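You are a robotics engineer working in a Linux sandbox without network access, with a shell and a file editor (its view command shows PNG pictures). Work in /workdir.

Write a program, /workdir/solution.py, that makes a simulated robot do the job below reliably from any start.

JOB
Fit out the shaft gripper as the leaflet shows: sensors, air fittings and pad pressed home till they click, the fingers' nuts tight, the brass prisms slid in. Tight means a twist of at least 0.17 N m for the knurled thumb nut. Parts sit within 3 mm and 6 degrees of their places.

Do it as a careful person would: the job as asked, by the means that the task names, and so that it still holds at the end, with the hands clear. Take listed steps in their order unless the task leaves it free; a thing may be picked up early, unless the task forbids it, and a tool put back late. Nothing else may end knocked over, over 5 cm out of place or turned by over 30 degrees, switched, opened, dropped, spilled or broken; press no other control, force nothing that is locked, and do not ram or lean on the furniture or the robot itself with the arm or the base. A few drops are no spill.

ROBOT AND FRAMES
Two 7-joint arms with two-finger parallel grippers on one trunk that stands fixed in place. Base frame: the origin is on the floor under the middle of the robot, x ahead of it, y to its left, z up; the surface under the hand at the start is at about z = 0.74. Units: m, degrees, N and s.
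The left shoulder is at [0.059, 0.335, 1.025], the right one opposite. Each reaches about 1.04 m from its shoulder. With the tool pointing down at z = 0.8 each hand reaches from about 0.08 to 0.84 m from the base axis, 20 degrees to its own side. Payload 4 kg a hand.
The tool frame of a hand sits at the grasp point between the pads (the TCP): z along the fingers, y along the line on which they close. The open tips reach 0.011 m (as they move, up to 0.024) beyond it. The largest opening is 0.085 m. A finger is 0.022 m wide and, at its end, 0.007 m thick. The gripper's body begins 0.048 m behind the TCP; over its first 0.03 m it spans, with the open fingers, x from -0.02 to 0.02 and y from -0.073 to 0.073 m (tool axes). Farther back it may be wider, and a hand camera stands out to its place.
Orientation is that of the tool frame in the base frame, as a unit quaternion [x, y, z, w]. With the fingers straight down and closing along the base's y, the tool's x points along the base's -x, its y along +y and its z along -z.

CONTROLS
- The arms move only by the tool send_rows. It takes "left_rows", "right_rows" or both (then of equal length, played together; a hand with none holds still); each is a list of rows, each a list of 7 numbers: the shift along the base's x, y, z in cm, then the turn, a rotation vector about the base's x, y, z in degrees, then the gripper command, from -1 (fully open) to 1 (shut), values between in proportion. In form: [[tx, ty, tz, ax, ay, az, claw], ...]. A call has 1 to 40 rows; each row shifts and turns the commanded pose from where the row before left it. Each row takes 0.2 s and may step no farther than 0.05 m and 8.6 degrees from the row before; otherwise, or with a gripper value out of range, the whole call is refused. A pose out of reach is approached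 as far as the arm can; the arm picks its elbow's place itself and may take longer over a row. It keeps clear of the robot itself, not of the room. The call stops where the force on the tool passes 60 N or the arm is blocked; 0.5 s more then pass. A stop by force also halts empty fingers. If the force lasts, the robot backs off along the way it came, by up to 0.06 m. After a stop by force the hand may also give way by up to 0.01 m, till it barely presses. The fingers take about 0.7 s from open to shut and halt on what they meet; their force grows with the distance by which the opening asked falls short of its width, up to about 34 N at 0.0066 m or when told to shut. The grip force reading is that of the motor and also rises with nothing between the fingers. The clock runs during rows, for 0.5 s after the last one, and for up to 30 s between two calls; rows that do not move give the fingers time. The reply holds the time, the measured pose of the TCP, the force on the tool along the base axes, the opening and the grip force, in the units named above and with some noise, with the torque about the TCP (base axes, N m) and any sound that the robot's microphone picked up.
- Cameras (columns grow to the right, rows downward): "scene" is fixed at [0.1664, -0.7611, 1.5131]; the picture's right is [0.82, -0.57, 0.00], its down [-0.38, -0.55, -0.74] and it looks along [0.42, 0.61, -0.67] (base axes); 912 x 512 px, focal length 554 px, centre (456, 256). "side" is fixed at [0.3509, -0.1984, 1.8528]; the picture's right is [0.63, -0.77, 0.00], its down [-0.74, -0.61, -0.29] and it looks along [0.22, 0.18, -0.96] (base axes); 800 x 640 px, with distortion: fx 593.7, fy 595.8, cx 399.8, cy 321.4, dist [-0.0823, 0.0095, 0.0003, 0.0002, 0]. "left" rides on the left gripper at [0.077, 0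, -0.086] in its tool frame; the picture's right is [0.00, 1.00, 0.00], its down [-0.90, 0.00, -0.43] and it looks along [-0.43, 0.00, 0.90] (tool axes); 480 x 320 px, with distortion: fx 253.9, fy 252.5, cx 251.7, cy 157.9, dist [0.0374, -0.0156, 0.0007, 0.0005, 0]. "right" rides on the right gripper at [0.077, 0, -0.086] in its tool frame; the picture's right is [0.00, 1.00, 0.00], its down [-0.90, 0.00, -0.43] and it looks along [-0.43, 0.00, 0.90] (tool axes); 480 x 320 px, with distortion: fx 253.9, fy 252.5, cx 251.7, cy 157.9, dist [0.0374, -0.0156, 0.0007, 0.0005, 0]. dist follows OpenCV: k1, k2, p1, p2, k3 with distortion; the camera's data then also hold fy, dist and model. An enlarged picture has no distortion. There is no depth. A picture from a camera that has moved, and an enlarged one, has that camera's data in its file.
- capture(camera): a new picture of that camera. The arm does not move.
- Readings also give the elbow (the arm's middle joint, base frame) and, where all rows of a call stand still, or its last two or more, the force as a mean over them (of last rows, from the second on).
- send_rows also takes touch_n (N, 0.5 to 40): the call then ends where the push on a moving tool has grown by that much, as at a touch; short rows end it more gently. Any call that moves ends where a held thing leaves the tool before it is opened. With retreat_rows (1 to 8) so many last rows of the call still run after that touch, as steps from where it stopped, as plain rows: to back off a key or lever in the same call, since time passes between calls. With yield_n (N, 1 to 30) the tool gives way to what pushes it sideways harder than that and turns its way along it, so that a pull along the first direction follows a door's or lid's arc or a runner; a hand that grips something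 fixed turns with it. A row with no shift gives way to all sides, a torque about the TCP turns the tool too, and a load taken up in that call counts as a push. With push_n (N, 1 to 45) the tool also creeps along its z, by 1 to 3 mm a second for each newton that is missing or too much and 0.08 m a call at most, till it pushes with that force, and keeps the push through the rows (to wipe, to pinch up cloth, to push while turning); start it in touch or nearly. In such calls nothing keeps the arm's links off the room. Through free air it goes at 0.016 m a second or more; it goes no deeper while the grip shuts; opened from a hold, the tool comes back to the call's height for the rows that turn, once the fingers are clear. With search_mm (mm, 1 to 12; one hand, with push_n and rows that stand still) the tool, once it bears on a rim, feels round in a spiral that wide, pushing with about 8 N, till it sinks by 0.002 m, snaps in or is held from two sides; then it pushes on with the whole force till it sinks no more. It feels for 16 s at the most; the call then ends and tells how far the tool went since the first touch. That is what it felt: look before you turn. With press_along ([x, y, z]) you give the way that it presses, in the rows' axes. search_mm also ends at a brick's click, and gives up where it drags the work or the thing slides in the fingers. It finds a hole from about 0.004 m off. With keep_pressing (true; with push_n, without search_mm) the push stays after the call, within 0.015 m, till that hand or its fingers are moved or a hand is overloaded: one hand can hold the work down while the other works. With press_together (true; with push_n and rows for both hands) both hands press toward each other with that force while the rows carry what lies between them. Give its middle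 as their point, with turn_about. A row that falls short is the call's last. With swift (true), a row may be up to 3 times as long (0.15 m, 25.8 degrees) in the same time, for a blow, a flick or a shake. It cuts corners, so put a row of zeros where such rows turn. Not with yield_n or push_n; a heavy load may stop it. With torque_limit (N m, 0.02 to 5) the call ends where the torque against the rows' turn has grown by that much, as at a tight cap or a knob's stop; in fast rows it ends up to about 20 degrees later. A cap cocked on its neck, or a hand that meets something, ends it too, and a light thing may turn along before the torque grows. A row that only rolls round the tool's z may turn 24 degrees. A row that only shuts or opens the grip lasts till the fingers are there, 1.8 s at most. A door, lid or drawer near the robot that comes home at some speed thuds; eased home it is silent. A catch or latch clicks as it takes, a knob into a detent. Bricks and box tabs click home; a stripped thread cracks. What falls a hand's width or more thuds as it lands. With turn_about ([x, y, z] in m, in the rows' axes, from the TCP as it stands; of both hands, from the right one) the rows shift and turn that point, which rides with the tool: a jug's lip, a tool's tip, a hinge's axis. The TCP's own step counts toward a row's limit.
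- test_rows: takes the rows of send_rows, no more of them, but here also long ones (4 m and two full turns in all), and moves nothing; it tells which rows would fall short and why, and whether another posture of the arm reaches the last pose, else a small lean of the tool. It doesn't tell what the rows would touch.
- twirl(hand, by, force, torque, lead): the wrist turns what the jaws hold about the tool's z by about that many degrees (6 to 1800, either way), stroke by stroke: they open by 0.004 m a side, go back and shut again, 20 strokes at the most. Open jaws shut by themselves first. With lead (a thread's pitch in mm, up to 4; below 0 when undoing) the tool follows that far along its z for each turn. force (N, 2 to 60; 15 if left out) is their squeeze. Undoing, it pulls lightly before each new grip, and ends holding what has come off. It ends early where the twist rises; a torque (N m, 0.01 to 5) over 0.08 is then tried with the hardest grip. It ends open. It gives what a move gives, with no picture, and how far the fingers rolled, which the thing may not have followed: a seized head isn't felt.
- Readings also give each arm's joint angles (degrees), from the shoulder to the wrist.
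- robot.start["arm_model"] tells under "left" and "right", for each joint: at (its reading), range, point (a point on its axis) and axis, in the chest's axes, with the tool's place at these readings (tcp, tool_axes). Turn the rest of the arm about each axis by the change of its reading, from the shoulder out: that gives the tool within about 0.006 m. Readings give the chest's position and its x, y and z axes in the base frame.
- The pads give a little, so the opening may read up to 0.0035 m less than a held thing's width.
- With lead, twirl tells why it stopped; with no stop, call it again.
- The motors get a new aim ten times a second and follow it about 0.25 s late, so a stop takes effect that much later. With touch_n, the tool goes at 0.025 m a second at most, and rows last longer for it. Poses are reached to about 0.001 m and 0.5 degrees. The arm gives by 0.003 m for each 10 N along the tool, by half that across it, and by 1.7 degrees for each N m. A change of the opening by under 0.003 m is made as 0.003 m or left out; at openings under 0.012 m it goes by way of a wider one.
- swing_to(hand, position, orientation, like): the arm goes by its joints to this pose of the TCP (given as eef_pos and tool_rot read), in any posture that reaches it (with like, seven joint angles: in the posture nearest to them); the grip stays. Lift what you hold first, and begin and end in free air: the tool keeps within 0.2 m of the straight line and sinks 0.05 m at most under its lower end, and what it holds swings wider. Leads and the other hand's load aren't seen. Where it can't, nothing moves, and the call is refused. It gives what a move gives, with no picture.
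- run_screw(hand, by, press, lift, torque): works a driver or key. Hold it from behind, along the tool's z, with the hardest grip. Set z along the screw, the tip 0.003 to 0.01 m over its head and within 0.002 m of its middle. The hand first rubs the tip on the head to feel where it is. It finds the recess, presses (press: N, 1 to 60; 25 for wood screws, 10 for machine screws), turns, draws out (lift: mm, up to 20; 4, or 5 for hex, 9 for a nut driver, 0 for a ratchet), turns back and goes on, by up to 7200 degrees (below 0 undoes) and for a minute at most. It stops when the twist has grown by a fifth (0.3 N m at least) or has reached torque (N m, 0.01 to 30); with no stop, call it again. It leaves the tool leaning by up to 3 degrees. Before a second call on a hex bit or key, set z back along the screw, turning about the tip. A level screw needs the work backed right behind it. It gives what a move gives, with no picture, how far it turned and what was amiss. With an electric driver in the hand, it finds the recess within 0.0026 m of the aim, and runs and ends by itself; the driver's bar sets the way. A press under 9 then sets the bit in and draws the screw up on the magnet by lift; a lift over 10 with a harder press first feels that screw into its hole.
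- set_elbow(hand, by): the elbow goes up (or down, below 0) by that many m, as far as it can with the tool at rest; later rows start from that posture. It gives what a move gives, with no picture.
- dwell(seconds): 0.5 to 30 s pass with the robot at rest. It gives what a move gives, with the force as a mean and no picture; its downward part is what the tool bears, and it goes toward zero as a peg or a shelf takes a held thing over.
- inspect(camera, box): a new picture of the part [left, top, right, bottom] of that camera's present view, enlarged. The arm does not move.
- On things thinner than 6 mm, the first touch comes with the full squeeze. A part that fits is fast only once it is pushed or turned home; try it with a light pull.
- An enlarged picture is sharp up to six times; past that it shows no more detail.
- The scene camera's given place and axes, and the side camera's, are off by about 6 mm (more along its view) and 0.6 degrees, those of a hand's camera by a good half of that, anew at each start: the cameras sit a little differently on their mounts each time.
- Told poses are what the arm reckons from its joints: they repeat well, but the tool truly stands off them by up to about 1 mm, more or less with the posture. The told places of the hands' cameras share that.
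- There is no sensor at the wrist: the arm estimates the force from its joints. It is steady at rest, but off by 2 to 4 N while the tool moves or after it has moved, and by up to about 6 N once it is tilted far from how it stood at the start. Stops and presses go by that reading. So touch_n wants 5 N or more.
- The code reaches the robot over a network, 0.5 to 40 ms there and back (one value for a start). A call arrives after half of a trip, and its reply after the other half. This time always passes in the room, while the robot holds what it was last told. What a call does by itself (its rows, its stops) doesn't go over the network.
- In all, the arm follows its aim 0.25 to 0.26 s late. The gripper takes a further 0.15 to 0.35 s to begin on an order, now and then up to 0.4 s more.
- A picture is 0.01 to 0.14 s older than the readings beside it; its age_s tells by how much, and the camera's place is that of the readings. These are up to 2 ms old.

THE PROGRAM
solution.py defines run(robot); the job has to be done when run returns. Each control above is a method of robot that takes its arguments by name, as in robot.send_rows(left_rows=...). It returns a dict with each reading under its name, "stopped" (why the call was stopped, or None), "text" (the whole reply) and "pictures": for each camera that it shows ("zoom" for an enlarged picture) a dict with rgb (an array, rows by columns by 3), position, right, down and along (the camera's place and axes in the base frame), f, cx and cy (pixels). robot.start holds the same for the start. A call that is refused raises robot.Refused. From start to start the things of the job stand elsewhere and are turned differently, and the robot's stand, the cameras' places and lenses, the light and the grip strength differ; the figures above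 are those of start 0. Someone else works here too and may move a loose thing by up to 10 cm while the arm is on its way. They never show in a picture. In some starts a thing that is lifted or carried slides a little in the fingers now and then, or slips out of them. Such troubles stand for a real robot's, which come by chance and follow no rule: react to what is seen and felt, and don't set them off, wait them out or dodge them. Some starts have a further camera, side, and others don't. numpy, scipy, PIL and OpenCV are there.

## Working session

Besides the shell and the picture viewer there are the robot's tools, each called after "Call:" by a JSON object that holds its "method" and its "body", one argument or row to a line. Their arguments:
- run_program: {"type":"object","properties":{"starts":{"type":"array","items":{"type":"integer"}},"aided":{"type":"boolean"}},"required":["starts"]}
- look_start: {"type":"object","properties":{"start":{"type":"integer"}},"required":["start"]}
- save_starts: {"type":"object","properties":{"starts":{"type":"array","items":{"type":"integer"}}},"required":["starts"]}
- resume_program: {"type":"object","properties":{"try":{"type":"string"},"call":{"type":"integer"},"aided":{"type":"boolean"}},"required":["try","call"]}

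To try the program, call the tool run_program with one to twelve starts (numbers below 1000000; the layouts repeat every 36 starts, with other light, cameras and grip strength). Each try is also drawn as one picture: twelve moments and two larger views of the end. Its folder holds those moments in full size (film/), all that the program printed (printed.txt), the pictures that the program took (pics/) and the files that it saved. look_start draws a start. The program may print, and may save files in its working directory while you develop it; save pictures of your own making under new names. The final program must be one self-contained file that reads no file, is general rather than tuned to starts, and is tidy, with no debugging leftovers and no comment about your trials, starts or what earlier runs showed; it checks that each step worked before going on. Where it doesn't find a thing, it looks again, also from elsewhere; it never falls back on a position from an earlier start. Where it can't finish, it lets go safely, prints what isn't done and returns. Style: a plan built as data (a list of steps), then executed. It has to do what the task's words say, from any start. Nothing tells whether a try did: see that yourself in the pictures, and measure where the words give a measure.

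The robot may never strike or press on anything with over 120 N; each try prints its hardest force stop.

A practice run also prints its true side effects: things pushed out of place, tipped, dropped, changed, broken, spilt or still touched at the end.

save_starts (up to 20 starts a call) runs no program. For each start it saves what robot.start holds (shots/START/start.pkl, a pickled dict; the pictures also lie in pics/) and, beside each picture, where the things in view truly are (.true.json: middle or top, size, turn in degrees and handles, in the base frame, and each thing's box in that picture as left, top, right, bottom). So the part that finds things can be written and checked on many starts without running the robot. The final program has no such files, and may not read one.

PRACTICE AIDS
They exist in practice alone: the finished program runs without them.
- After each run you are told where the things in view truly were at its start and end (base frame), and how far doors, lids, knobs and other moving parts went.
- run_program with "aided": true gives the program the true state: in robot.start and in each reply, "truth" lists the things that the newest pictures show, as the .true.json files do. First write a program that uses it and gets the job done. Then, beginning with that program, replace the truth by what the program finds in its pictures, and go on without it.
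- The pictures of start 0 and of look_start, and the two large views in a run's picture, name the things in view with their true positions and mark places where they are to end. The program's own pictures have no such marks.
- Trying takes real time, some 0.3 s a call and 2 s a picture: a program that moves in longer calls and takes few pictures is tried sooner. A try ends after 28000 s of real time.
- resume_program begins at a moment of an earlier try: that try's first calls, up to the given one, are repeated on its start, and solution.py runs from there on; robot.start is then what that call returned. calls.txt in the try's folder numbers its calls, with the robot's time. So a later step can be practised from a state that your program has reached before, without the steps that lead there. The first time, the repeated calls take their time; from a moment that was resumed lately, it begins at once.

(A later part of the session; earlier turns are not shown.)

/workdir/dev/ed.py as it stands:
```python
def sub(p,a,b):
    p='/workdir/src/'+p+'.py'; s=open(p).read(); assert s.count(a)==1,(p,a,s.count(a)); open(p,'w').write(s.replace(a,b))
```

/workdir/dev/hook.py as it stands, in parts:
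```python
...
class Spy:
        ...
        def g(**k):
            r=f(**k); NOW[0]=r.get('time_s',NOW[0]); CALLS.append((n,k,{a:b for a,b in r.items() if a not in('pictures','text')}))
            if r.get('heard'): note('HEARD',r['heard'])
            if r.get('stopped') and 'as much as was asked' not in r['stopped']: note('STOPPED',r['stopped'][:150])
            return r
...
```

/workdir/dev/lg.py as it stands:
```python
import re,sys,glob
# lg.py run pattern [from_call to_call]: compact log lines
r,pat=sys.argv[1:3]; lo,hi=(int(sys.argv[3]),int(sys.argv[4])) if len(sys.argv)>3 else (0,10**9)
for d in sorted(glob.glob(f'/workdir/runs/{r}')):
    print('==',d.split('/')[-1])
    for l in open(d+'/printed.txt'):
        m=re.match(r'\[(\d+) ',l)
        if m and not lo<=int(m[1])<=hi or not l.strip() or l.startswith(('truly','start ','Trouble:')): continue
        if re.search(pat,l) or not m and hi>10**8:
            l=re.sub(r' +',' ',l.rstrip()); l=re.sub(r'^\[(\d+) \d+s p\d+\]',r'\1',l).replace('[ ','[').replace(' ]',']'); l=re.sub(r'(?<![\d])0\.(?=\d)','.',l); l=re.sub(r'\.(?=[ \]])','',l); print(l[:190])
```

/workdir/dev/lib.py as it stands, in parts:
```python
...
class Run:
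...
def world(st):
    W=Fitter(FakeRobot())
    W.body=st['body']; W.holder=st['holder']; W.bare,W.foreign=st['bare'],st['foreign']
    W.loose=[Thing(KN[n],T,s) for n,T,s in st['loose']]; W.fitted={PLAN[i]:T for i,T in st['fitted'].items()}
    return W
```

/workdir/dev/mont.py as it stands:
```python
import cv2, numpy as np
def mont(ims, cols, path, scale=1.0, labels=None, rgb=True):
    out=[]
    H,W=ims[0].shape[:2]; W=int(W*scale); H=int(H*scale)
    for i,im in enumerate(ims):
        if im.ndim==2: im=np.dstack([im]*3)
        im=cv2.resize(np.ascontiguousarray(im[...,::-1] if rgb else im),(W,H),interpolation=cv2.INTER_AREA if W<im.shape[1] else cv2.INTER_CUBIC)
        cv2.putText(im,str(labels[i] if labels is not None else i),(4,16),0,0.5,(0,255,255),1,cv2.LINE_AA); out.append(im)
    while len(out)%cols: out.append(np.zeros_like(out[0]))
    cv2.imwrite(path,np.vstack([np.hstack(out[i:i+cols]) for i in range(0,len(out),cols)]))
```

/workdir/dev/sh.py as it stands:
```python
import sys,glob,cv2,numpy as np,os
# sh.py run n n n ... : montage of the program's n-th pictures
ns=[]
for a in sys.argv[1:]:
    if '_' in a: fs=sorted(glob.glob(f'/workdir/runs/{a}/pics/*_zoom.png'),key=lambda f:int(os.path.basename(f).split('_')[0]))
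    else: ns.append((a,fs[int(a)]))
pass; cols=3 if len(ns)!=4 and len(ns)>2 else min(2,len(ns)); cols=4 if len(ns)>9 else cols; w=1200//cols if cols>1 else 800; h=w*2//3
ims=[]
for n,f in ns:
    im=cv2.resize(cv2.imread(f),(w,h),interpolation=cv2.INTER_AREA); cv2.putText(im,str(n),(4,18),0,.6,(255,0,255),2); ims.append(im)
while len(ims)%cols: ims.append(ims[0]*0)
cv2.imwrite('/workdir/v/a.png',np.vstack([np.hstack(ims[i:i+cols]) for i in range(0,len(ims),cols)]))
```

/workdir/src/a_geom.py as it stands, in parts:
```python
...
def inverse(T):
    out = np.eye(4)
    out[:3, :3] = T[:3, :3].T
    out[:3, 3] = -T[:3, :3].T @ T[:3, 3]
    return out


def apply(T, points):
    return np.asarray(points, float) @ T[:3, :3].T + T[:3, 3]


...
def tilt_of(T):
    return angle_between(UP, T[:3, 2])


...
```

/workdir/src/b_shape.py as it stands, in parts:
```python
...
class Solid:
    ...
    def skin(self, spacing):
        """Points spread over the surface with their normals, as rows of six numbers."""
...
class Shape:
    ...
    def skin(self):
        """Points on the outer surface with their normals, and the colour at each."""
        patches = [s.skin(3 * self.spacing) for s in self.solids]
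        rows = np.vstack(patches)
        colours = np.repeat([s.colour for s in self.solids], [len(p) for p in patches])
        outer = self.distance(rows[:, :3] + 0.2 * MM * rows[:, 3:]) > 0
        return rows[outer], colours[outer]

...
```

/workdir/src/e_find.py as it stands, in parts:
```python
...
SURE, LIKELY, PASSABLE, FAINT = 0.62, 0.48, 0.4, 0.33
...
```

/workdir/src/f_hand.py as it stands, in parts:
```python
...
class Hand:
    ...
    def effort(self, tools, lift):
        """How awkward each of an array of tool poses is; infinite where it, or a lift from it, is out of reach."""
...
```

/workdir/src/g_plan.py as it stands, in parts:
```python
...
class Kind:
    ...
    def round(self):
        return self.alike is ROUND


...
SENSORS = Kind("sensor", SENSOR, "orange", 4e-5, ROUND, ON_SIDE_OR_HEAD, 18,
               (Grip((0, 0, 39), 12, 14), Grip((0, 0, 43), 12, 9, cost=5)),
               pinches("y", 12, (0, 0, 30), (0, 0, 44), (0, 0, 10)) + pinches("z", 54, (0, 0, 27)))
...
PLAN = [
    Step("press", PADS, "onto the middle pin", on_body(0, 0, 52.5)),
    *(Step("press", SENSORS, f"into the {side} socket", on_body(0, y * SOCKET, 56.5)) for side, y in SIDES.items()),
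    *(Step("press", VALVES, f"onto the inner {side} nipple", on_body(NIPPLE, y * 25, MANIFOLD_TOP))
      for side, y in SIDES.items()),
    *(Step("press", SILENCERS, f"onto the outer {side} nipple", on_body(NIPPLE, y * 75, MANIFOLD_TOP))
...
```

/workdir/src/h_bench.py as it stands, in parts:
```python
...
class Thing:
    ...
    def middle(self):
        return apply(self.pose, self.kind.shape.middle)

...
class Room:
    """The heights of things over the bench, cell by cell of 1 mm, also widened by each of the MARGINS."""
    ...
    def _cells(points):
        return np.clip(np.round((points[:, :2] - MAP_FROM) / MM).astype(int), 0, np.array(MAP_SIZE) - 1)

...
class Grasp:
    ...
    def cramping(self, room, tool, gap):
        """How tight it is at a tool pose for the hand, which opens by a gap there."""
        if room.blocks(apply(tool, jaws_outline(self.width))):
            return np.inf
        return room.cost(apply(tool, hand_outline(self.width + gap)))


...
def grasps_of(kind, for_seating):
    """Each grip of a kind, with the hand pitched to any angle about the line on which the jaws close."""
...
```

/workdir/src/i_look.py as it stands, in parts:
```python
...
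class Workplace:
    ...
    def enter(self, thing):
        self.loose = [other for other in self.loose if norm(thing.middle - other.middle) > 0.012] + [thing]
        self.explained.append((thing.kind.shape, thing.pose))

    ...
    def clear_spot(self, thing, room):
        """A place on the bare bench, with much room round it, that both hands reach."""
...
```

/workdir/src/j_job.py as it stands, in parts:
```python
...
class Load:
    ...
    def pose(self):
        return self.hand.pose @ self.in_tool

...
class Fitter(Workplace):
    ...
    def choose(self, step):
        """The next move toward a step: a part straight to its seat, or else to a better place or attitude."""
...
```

Call:
{"method": "run_program", "body": {
  "starts": [31,32,33,34,35,39]
}}

```text
start 31: the program ran to its end; ended at 786 s after 510 calls; force stops 0; side effects: none; picture: runs/021_start31/film.png
truly, at the start (base frame, m): gripper finger middle [0.454, 0.115, 0.776], turned -112.0 degrees; prism insert middle [0.665, -0.185, 0.758], turned 113.0 degrees; gripper finger middle [0.56, 0.289, 0.776], turned 45.0 degrees; prism insert middle [0.44, -0.265, 0.758], turned 108.0 degrees; gripper finger middle [0.403, 0.381, 0.776], turned 24.0 degrees; prism insert middle [0.535, -0.149, 0.758], turned -45.0 degrees; gripper finger middle [0.777, 0.314, 0.776], turned 159.0 degrees; prism insert middle [0.479, -0.062, 0.758], turned 18.0 degrees; knurled thumb nut middle [0.786, -0.07, 0.752], turned 63.0 degrees; knurled thumb nut middle [0.663, 0.185, 0.752], turned 152.0 degrees; knurled thumb nut middle [0.76, 0.208, 0.752], turned -112.0 degrees; knurled thumb nut middle [0.68, 0.333, 0.752], turned -14.0 degrees; proximity sensor middle [0.75, -0.213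, 0.775], turned -97.0 degrees; throttle valve middle [0.91, -0.225, 0.758], turned 83.0 degrees; air silencer middle [0.71, -0.141, 0.76], turned 0.0 degrees; proximity sensor middle [0.744, -0.268, 0.775], turned -97.0 degrees
truly, at the end (base frame, m): gripper finger middle [0.717, 0.091, 0.836], turned -90.0 degrees; prism insert middle [0.665, -0.185, 0.758], turned 113.0 degrees; gripper finger middle [0.56, 0.289, 0.776], turned 45.0 degrees; prism insert middle [0.44, -0.265, 0.758], turned 108.0 degrees; gripper finger middle [0.403, 0.381, 0.776], turned 24.0 degrees; prism insert middle [0.717, 0.049, 0.854], turned -90.0 degrees; gripper finger middle [0.777, 0.314, 0.776], turned 159.0 degrees; prism insert middle [0.479, -0.062, 0.758], turned 18.0 degrees; knurled thumb nut middle [0.786, -0.071, 0.752], turned 61.0 degrees; knurled thumb nut middle [0.663, 0.185, 0.752], turned 152.0 degrees; knurled thumb nut middle [0.76, 0.208, 0.752], turned -112.0 degrees; knurled thumb nut middle [0.717, 0.113, 0.83], turned -146.0 degrees; proximity sensor middle [0.681, 0.082, 0.823], turned -72.0 degrees; throttle valve middle [0.599, 0.045, 0.788], turned 38.0 degrees; air silencer middle [0.599, 0.095, 0.791], turned -90.0 degrees; proximity sensor middle [0.743, -0.268, 0.775], turned -96.0 degrees

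start 32: the program ran to its end; ended at 697 s after 466 calls; force stops 0; side effects: none; picture: runs/021_start32/film.png
truly, at the start (base frame, m): gripper finger middle [0.461, -0.016, 0.776], turned 7.0 degrees; prism insert middle [0.58, -0.374, 0.758], turned 29.0 degrees; gripper finger middle [0.594, 0.304, 0.776], turned -157.0 degrees; prism insert middle [0.596, -0.462, 0.758], turned -170.0 degrees; gripper finger middle [0.586, 0.123, 0.776], turned 18.0 degrees; prism insert middle [0.647, -0.539, 0.758], turned -11.0 degrees; gripper finger middle [0.724, 0.38, 0.776], turned -5.0 degrees; prism insert middle [0.688, -0.372, 0.758], turned 12.0 degrees; knurled thumb nut middle [0.727, 0.212, 0.752], turned 169.0 degrees; knurled thumb nut middle [0.647, 0.199, 0.752], turned 144.0 degrees; knurled thumb nut middle [0.474, 0.134, 0.752], turned -130.0 degrees; knurled thumb nut middle [0.795, 0.254, 0.752], turned -106.0 degrees; proximity sensor middle [0.708, -0.25, 0.775], turned -88.0 degrees; throttle valve middle [0.83, -0.212, 0.758], turned -109.0 degrees; air silencer middle [0.782, -0.316, 0.76], turned 151.0 degrees; proximity sensor middle [0.71, -0.306, 0.775], turned -88.0 degrees
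truly, at the end (base frame, m): gripper finger middle [0.717, -0.009, 0.836], turned -90.0 degrees; prism insert middle [0.58, -0.374, 0.758], turned 29.0 degrees; gripper finger middle [0.594, 0.304, 0.776], turned -157.0 degrees; prism insert middle [0.717, -0.05, 0.854], turned -90.0 degrees; gripper finger middle [0.586, 0.123, 0.776], turned 18.0 degrees; prism insert middle [0.647, -0.539, 0.758], turned -11.0 degrees; gripper finger middle [0.724, 0.38, 0.776], turned -5.0 degrees; prism insert middle [0.688, -0.372, 0.758], turned 12.0 degrees; knurled thumb nut middle [0.717, 0.013, 0.83], turned -167.0 degrees; knurled thumb nut middle [0.647, 0.199, 0.752], turned 144.0 degrees; knurled thumb nut middle [0.474, 0.134, 0.752], turned -130.0 degrees; knurled thumb nut middle [0.795, 0.254, 0.752], turned -106.0 degrees; proximity sensor middle [0.708, -0.25, 0.775], turned -88.0 degrees; throttle valve middle [0.83, -0.212, 0.758], turned -109.0 degrees; air silencer middle [0.599, -0.005, 0.791], turned -142.0 degrees; proximity sensor middle [0.681, -0.018, 0.823], turned 141.0 degrees

start 33: the program ran to its end; ended at 687 s after 476 calls; force stops 0; side effects: none; picture: runs/021_start33/film.png
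truly, at the start (base frame, m): gripper finger middle [0.664, 0.195, 0.776], turned -180.0 degrees; prism insert middle [0.637, -0.351, 0.758], turned 17.0 degrees; gripper finger middle [0.734, 0.317, 0.776], turned 7.0 degrees; prism insert middle [0.518, -0.29, 0.758], turned 6.0 degrees; gripper finger middle [0.436, 0.039, 0.776], turned 31.0 degrees; prism insert middle [0.777, -0.114, 0.758], turned -79.0 degrees; gripper finger middle [0.82, 0.415, 0.776], turned 96.0 degrees; prism insert middle [0.49, -0.363, 0.758], turned 127.0 degrees; knurled thumb nut middle [0.66, 0.276, 0.752], turned 112.0 degrees; knurled thumb nut middle [0.451, 0.289, 0.752], turned 141.0 degrees; knurled thumb nut middle [0.76, 0.478, 0.752], turned -142.0 degrees; knurled thumb nut middle [0.672, 0.467, 0.752], turned -30.0 degrees; proximity sensor middle [0.779, -0.186, 0.775], turned -98.0 degrees; throttle valve middle [0.709, -0.15, 0.758], turned 46.0 degrees; air silencer middle [0.482, -0.089, 0.76], turned -64.0 degrees; proximity sensor middle [0.771, -0.242, 0.775], turned -98.0 degrees
truly, at the end (base frame, m): gripper finger middle [0.717, 0.091, 0.836], turned -90.0 degrees; prism insert middle [0.637, -0.351, 0.758], turned 17.0 degrees; gripper finger middle [0.734, 0.317, 0.776], turned 7.0 degrees; prism insert middle [0.717, 0.05, 0.854], turned -90.0 degrees; gripper finger middle [0.436, 0.039, 0.776], turned 31.0 degrees; prism insert middle [0.838, -0.153, 0.758], turned -174.0 degrees; gripper finger middle [0.82, 0.415, 0.776], turned 96.0 degrees; prism insert middle [0.49, -0.363, 0.758], turned 127.0 degrees; knurled thumb nut middle [0.66, 0.276, 0.752], turned 112.0 degrees; knurled thumb nut middle [0.451, 0.289, 0.752], turned 141.0 degrees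; knurled thumb nut middle [0.76, 0.478, 0.752], turned -142.0 degrees; knurled thumb nut middle [0.717, 0.113, 0.83], turned 149.0 degrees; proximity sensor middle [0.779, -0.186, 0.775], turned -98.0 degrees; throttle valve middle [0.708, -0.15, 0.758], turned 46.0 degrees; air silencer middle [0.599, 0.095, 0.791], turned -75.0 degrees; proximity sensor middle [0.681, 0.082, 0.823], turned 100.0 degrees

start 34: the program ran to its end; ended at 979 s after 579 calls; force stops 0; side effects: none; picture: runs/021_start34/film.png
truly, at the start (base frame, m): gripper finger middle [0.663, 0.416, 0.776], turned -7.0 degrees; prism insert middle [0.548, -0.031, 0.758], turned 173.0 degrees; gripper finger middle [0.665, 0.283, 0.776], turned -148.0 degrees; prism insert middle [0.568, 0.106, 0.758], turned 167.0 degrees; gripper finger middle [0.754, 0.307, 0.776], turned 71.0 degrees; prism insert middle [0.741, -0.339, 0.758], turned -149.0 degrees; gripper finger middle [0.783, 0.462, 0.776], turned 169.0 degrees; prism insert middle [0.783, -0.284, 0.758], turned 68.0 degrees; knurled thumb nut middle [0.533, 0.352, 0.752], turned 140.0 degrees; knurled thumb nut middle [0.525, 0.217, 0.752], turned -179.0 degrees; knurled thumb nut middle [0.547, 0.543, 0.752], turned -113.0 degrees; knurled thumb nut middle [0.816, 0.363, 0.752], turned -23.0 degrees; proximity sensor middle [0.757, -0.131, 0.775], turned -77.0 degrees; throttle valve middle [0.567, -0.106, 0.758], turned 20.0 degrees; air silencer middle [0.686, -0.227, 0.76], turned -141.0 degrees; proximity sensor middle [0.77, -0.186, 0.775], turned -77.0 degrees
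truly, at the end (base frame, m): gripper finger middle [0.462, 0.133, 0.776], turned -30.0 degrees; prism insert middle [0.766, 0.099, 0.854], turned -91.0 degrees; gripper finger middle [0.767, 0.141, 0.836], turned -91.0 degrees; prism insert middle [0.568, 0.106, 0.758], turned 167.0 degrees; gripper finger middle [0.754, 0.307, 0.776], turned 71.0 degrees; prism insert middle [0.741, -0.339, 0.758], turned -149.0 degrees; gripper finger middle [0.783, 0.462, 0.776], turned 169.0 degrees; prism insert middle [0.783, -0.284, 0.758], turned 68.0 degrees; knurled thumb nut middle [0.533, 0.352, 0.752], turned 140.0 degrees; knurled thumb nut middle [0.525, 0.217, 0.752], turned -179.0 degrees; knurled thumb nut middle [0.767, 0.163, 0.83], turned 153.0 degrees; knurled thumb nut middle [0.816, 0.363, 0.752], turned -23.0 degrees; proximity sensor middle [0.731, 0.132, 0.823], turned -115.0 degrees; throttle valve middle [0.649, 0.095, 0.788], turned 67.0 degrees; air silencer middle [0.649, 0.145, 0.791], turned 88.0 degrees; proximity sensor middle [0.77, -0.186, 0.775], turned -77.0 degrees

start 35: the program ran to its end; ended at 929 s after 562 calls; force stops 0; side effects: none; picture: runs/021_start35/film.png
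truly, at the start (base frame, m): gripper finger middle [0.711, 0.364, 0.776], turned 95.0 degrees; prism insert middle [0.531, -0.387, 0.758], turned -7.0 degrees; gripper finger middle [0.566, 0.455, 0.776], turned -53.0 degrees; prism insert middle [0.732, 0.009, 0.758], turned -159.0 degrees; gripper finger middle [0.634, 0.308, 0.776], turned 51.0 degrees; prism insert middle [0.615, -0.092, 0.758], turned 74.0 degrees; gripper finger middle [0.732, 0.287, 0.776], turned 6.0 degrees; prism insert middle [0.364, -0.162, 0.758], turned 129.0 degrees; knurled thumb nut middle [0.484, 0.258, 0.752], turned 168.0 degrees; knurled thumb nut middle [0.398, 0.136, 0.752], turned 124.0 degrees; knurled thumb nut middle [0.493, 0.394, 0.752], turned 152.0 degrees; knurled thumb nut middle [0.765, 0.453, 0.752], turned 147.0 degrees; proximity sensor middle [0.669, -0.164, 0.775], turned -84.0 degrees; throttle valve middle [0.407, 0.045, 0.758], turned -5.0 degrees; air silencer middle [0.53, -0.148, 0.76], turned -38.0 degrees; proximity sensor middle [0.674, -0.22, 0.775], turned -84.0 degrees
truly, at the end (base frame, m): gripper finger middle [0.711, 0.364, 0.776], turned 95.0 degrees; prism insert middle [0.531, -0.387, 0.758], turned -7.0 degrees; gripper finger middle [0.667, 0.141, 0.836], turned -90.0 degrees; prism insert middle [0.732, 0.009, 0.758], turned -159.0 degrees; gripper finger middle [0.634, 0.308, 0.776], turned 51.0 degrees; prism insert middle [0.615, -0.092, 0.758], turned 74.0 degrees; gripper finger middle [0.732, 0.287, 0.776], turned 6.0 degrees; prism insert middle [0.667, 0.099, 0.854], turned -90.0 degrees; knurled thumb nut middle [0.667, 0.163, 0.83], turned -41.0 degrees; knurled thumb nut middle [0.398, 0.136, 0.752], turned 124.0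 degrees; knurled thumb nut middle [0.493, 0.394, 0.752], turned 152.0 degrees; knurled thumb nut middle [0.765, 0.453, 0.752], turned 147.0 degrees; proximity sensor middle [0.619, -0.01, 0.804], turned 70.0 degrees; throttle valve middle [0.549, 0.095, 0.788], turned 112.0 degrees; air silencer middle [0.549, 0.145, 0.791], turned 26.0 degrees; proximity sensor middle [0.631, 0.132, 0.823], turned -45.0 degrees

start 39: the program ran to its end; ended at 881 s after 523 calls; force stops 0; side effects: none; picture: runs/021_start39/film.png
truly, at the start (base frame, m): gripper finger middle [0.478, 0.214, 0.776], turned 135.0 degrees; prism insert middle [0.517, -0.057, 0.758], turned -152.0 degrees; gripper finger middle [0.855, 0.351, 0.776], turned -74.0 degrees; prism insert middle [0.535, -0.308, 0.758], turned 158.0 degrees; gripper finger middle [0.658, 0.325, 0.776], turned -95.0 degrees; prism insert middle [0.521, 0.018, 0.758], turned 144.0 degrees; gripper finger middle [0.765, 0.604, 0.776], turned -14.0 degrees; prism insert middle [0.83, -0.305, 0.758], turned -39.0 degrees; knurled thumb nut middle [0.704, 0.432, 0.752], turned 83.0 degrees; knurled thumb nut middle [0.67, 0.532, 0.752], turned -12.0 degrees; knurled thumb nut middle [0.938, 0.402, 0.752], turned 174.0 degrees; knurled thumb nut middle [0.779, 0.304, 0.752], turned -176.0 degrees; proximity sensor middle [0.733, -0.111, 0.775], turned -112.0 degrees; throttle valve middle [0.57, 0.257, 0.758], turned -21.0 degrees; air silencer middle [0.718, -0.041, 0.76], turned -65.0 degrees; proximity sensor middle [0.713, -0.163, 0.775], turned -112.0 degrees
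truly, at the end (base frame, m): gripper finger middle [0.767, 0.191, 0.836], turned -90.0 degrees; prism insert middle [0.767, 0.149, 0.854], turned -90.0 degrees; gripper finger middle [0.855, 0.351, 0.776], turned -74.0 degrees; prism insert middle [0.535, -0.308, 0.758], turned 158.0 degrees; gripper finger middle [0.47, 0.104, 0.776], turned 59.0 degrees; prism insert middle [0.521, 0.018, 0.758], turned 144.0 degrees; gripper finger middle [0.765, 0.604, 0.776], turned -14.0 degrees; prism insert middle [0.83, -0.305, 0.758], turned -39.0 degrees; knurled thumb nut middle [0.704, 0.432, 0.752], turned 83.0 degrees; knurled thumb nut middle [0.67, 0.532, 0.752], turned -12.0 degrees; knurled thumb nut middle [0.938, 0.402, 0.752], turned 174.0 degrees; knurled thumb nut middle [0.767, 0.213, 0.83], turned -49.0 degrees; proximity sensor middle [0.731, 0.182, 0.823], turned 47.0 degrees; throttle valve middle [0.649, 0.145, 0.788], turned -80.0 degrees; air silencer middle [0.76, -0.029, 0.749], turned 31.0 degrees; proximity sensor middle [0.712, -0.163, 0.775], turned -111.0 degrees
```

```bash
cd /workdir && cat > dev/L <<'EOF'
#!/bin/bash
python /workdir/dev/lg.py "$1*" 'TROUBLE(?!.*slipped)|STOPPED|FAILED|ALLDONE|FOUND(?! .4, 4, 1, 2, 2, 4, 2)|GIVE|MAKE|UNCOVER|STUDY|SEARCH.*False|pushed|crack|Error|STEPDONE.*(left \[.+\]|missing [1-9])'"$2" | sed 's/stopped in row//; s/; the commanded.*//'
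EOF
chmod +x dev/L; dev/L 021; grep -h HOLE runs/021*/printed.txt | awk '{print $6"/"$7}' | sort -n | tr '\n' ' '
```

```text
== 021_start31
183 STUDY 83 2 [.706 -.029 .828] 0 .7 1.0
239 STUDY 100 2 [.755 -.614 .749] 90 .38 .85
309 STEPDONE 3 fallen left ['throttle valve'] missing 0
341 STUDY 149 2 [.676 -.067 .814] 0 .67 .99
370 STEPDONE 5 fallen left ['throttle valve'] missing 0
401 STEPDONE 7 fallen left ['throttle valve'] missing 0
458 STEPDONE 11 fallen left ['throttle valve'] missing 0
510 STEPDONE 15 fallen left ['throttle valve'] missing 0
== 021_start32
167 STUDY 82 3 [.694 -.22 .784] 54 .8 .98
299 STUDY 124 3 [.689 -.164 .812] 0 .82 .94
== 021_start33
452 STOPPED  11 (right hand): the held thing left the tool
== 021_start34
169 STUDY 85 2 [.758 -.13 .786] 5 .35 .9
179 STUDY 88 3 [.759 .069 .8] 90 .56 .9
376 STUDY 148 1 [.642 .384 .781] 94 .32 .86
385 STUDY 151 1 [.671 .467 .755] 90 .75 .88
392 STOPPED  6 (left hand): the held thing left the tool
412 TROUBLE the finger is no longer where it was
437 STOPPED  7 (left hand): the held thing left the tool
== 021_start35
197 STUDY 97 2 [.674 -.218 .767] 3 .65 .03
213 STUDY 104 2 [.619 -.01 .805] 74 .65 .96
239 STEPDONE 1 fallen left ['sensor'] missing 0
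276 STUDY 125 2 [.553 .095 .795] 15 .67 1.0
321 STEPDONE 3 fallen left ['sensor'] missing 0
356 STUDY 149 2 [.685 -.216 .78] 9 .1 .86
365 STUDY 152 2 [0 0 .76] 0 .0 .0
379 STUDY 158 2 [.539 -.016 .792] 0 .76 .99
405 STEPDONE 5 fallen left ['sensor'] missing 0
449 STEPDONE 7 fallen left ['sensor'] missing 0
513 STEPDONE 11 fallen left ['sensor'] missing 0
562 STEPDONE 15 fallen left ['sensor'] missing 0
== 021_start39
178 STUDY 82 2 [.734 -.111 .774] 8 .36 .85
187 STUDY 85 2 [.733 .084 .813] 54 .65 .96
254 STUDY 107 1 [.612 .164 .749] 90 .61 .94
338 STEPDONE 5 fallen left ['silencer'] missing 0
368 STUDY 141 2 [.794 .265 .75] 137 .63 1.0
395 TROUBLE the finger is no longer where it was
420 STEPDONE 7 fallen left ['silencer'] missing 0
475 STEPDONE 11 fallen left ['silencer'] missing 0
495 STOPPED  35 (left hand): the held thing left the tool
523 STEPDONE 15 fallen left ['silencer'] missing 0
0.0/0.0 0.0/0.0 0.0/0.0 0.0/0.0 0.0/0.0 0.0/0.0 0.0/0.0 0.0/0.0 0.0/0.76 0.01/0.76 0.02/0.77 0.02/0.8 0.03/0.78 0.03/0.79 0.04/0.8 0.05/0.66 0.05/0.8 0.06/0.78 0.06/0.8 0.07/0.55 0.07/0.77 0.07/0.8 0.07/0.8 0.07/0.8 0.07/0.8 0.08/0.8 0.08/0.8 0.08/0.8 0.08/0.8 0.09/0.8 0.09/0.8 0.09/0.8 0.09/0.8 0.09/0.8 0.09/0.8 0.1/0.68 0.1/0.8 0.1/0.8 0.1/0.8 0.13/0.5 0.14/0.8 0.14/0.8 0.66/0.07 0.7/0.12 0.76/0.76 0.79/0.77 0.79/0.8 0.8/0.76 0.8/0.8 0.82/0.76 0.82/0.76 0.82/0.78 0.82/0.79 0.82/0.8 0.82/0.8 0.82/0.8 0.82/0.8 0.82/0.8 0.83/0.81 0.83/0.81 0.84/0.75 0.84/0.78 0.84/0.8 0.85/0.76 0.85/0.77 0.85/0.77 0.85/0.79 0.85/0.79 0.85/0.8 0.86/0.76 0.86/0.76 0.86/0.76 0.86/0.8 0.86/0.81 0.87/0.77 0.87/0.79 0.87/0.8 0.87/0.8 0.87/0.8 0.88/0.75 0.88/0.76 0.88/0.8 0.88/0.8 0.88/0.8 0.89/0.76 0.89/0.77 0.89/0.8 0.89/0.8 0.89/0.8 0.91/0.79 0.91/0.8 0.92/0.8 
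```

```bash
cd /workdir/dev && python - <<'EOF'
from ed import sub
sub('i_look','''                if found.score > PASSABLE:
                    self.enter(Thing(SENSORS''','''                if found.score > LIKELY and found.in_sight > 0.4:
                    self.enter(Thing(SENSORS''')
EOF
cat > t_left.py <<'EOF'
from lib import *
for a in sys.argv[1:]:
    r,si,step=a.split(':'); R=Run(r); st=R.SNAPS[int(si)]; W=world(st); W.search=lambda *a:False
    for t in W.loose:
        if t.fallen: print(r,t.kind.name,t.middle,apply(inverse(W.body),t.middle),round(tilt_of(t.pose)),'axis',t.pose[:3,2])
    t0=time.time()
    try:
        m=W.choose(PLAN[int(step)]); print(' ->',m.thing.kind.name,m.hand.name,round(m.cost),m.grasp.grip,round(180-tilt_of(m.start@m.grasp.tool)),round(180-tilt_of(m.goal@m.grasp.tool)),time.time()-t0)
    except DeadEnd as e: print(' DEAD',e,time.time()-t0)
EOF
python t_left.py 021_start31:3:4 021_start35:2:2 021_start39:4:6; grep -h SEARCH ../runs/021_start3{1,5,9}/printed.txt | cut -c1-110
```

```text
021_start31 throttle valve [ 0.754 -0.614  0.749] [ 0.075 -0.633  0.009] 90 axis [-0.458  0.889  0.   ]
 DEAD no throttle valve is to be had 2.221773862838745
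021_start35 sensor [ 0.619 -0.01   0.805] [-0.012 -0.08   0.066] 74 axis [-0.953  0.106  0.283]
 DEAD no sensor is to be had 3.3788788318634033
021_start39 silencer [ 0.759 -0.03   0.749] [ 0.028 -0.151  0.008] 92 axis [ 0.539 -0.841 -0.04 ]
 DEAD no silencer is to be had 2.4137117862701416
[98 112s p62] SEARCH pad True pics 52 62 [0.087 0.164 0.012] 90 0.78
[183 256s p86] SEARCH sensor True pics 77 86 [ 0.025 -0.05   0.088] 0 0.7
[283 424s p130] SEARCH throttle valve True pics 95 130 [ 0.074 -0.634  0.009] 90 0.67
[341 495s p152] SEARCH silencer True pics 139 152 [-0.004 -0.086  0.074] 0 0.67
[384 577s p163] SEARCH finger True pics 161 163 [-0.155  0.079  0.036] 0 0.89
[415 624s p174] SEARCH thumb nut True pics 172 174 [-0.039  0.288  0.013] 180 0.68
[478 728s p195] SEARCH prism True pics 189 195 [-0.047 -0.392  0.012] 90 0.69
[104 104s p71] SEARCH pad True pics 66 71 [ 0.14  -0.241  0.012] 90 0.72
[213 273s p107] SEARCH sensor True pics 86 107 [-0.012 -0.08   0.066] 74 0.65
[276 399s p128] SEARCH throttle valve True pics 116 128 [-0.078  0.024  0.056] 15 0.67
[379 598s p161] SEARCH silencer True pics 140 161 [-0.092 -0.086  0.052] 0 0.76
[418 668s p172] SEARCH finger True pics 170 172 [-0.081  0.276  0.015] 90 0.79
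[469 761s p190] SEARCH thumb nut True pics 184 190 [-0.139  0.208  0.013] 180 0.64
[530 882s p210] SEARCH prism True pics 205 210 [-0.23  -0.197  0.018] 0 0.76
[93 100s p60] SEARCH pad True pics 55 60 [ 0.029 -0.179  0.012] 90 0.88
[187 257s p88] SEARCH sensor True pics 75 88 [ 0.002 -0.036  0.073] 54 0.65
[254 380s p110] SEARCH throttle valve True pics 100 110 [-0.118  0.045  0.009] 90 0.61
[309 488s p124] SEARCH silencer True pics 122 124 [ 0.029 -0.149  0.009] 92 0.85
[368 583s p144] SEARCH finger True pics 133 144 [0.063 0.146 0.01 ] 137 0.63
[401 677s p153] SEARCH finger True pics 151 153 [-0.261 -0.016  0.036] 0 0.79
[434 726s p164] SEARCH thumb nut True pics 162 164 [0.041 0.223 0.012] 180 0.71
[488 812s p181] SEARCH prism True pics 179 181 [-0.241 -0.2    0.012] 90 0.75
[505 850s p188] SEARCH prism True pics 183 188 [-0.243 -0.188  0.017] 0 0.73
```

```bash
cd /workdir/dev && rm -f ../v/a.png; python sh.py 021_start31 100 128 021_start35 104 105 021_start39 122 123
```

```text
(no output)
```

View /workdir/v/a.png

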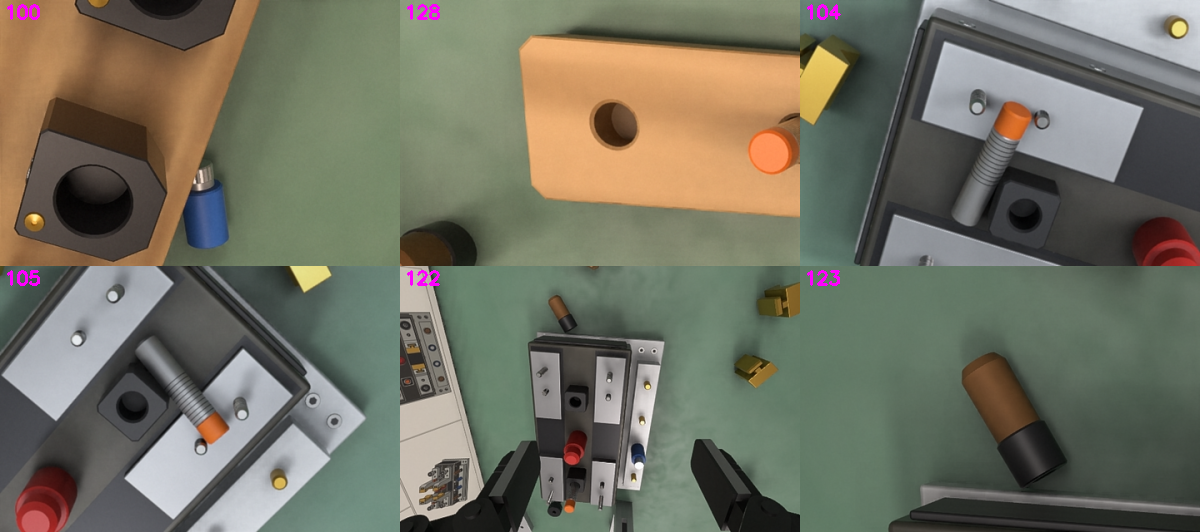

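```bash
cd /workdir/dev && cat > t_x.py <<'EOF'
from lib import *
ims=[]
for a in ('021_start31:3:4','021_start35:2:2','021_start39:4:6'):
    r,si,step=a.split(':'); R=Run(r); st=R.SNAPS[int(si)]; W=world(st)
    t=[t for t in W.loose if t.fallen][0]
    room=W.room(but=t); i,j=Room._cells(t.middle[None])[0]
    H=room.heights[i-100:i+100,j-100:j+100]; im=cv2.applyColorMap(np.uint8(np.clip(H*2500,0,255)),cv2.COLORMAP_JET)
    for c in Room._cells(apply(t.pose,t.kind.shape.skin[0][:,:3])): im[c[0]-i+100,c[1]-j+100]=255
    ims.append(cv2.resize(im,None,fx=2,fy=2,interpolation=0))
    gs=grasps_of(t.kind,False); starts=t.pose@np.array(t.kind.alike); tools=np.array([g.tool for g in gs])[:,None]
    for h in W.hands:
        e=h.effort(starts@tools,.02); idx=np.argwhere(np.isfinite(e)); ok=sum(np.isfinite(gs[g].cramping(room,starts[k]@gs[g].tool,gs[g].gap)) for g,k in idx)
        print(r,h.name,len(idx),ok, 'spot',W.clear_spot(t,room))
cv2.imwrite('../v/a.png',np.hstack(ims))
EOF
rm -f ../v/a.png; python t_x.py
```

```text
021_start31 left 0 0 spot [ 0.39 -0.03]
021_start31 right 2516 0 spot [ 0.39 -0.03]
021_start35 left 2520 0 spot [ 0.446 -0.038]
021_start35 right 3028 0 spot [ 0.446 -0.038]
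021_start39 left 1756 0 spot [0.47  0.102]
021_start39 right 1496 0 spot [0.47  0.102]
```

View /workdir/v/a.png

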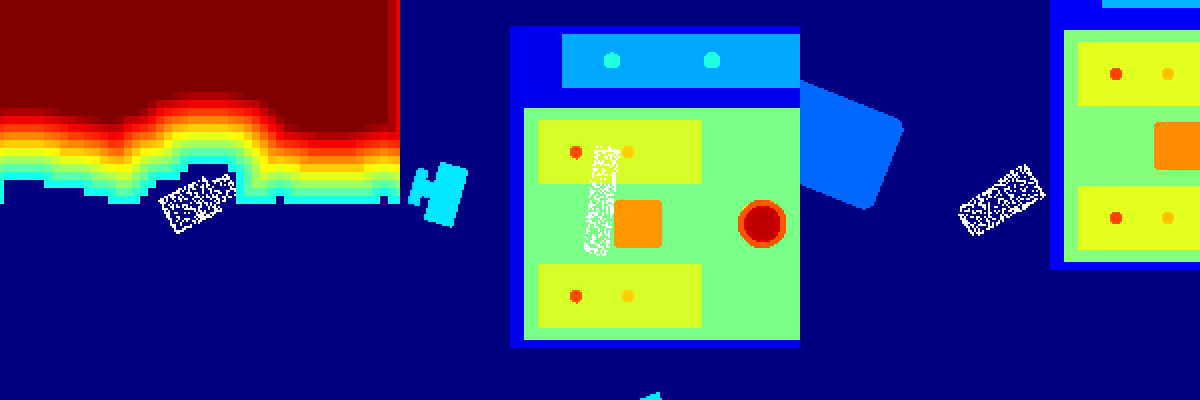

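```bash
cd /workdir && python build.py full
```

```text
2075 lines
```

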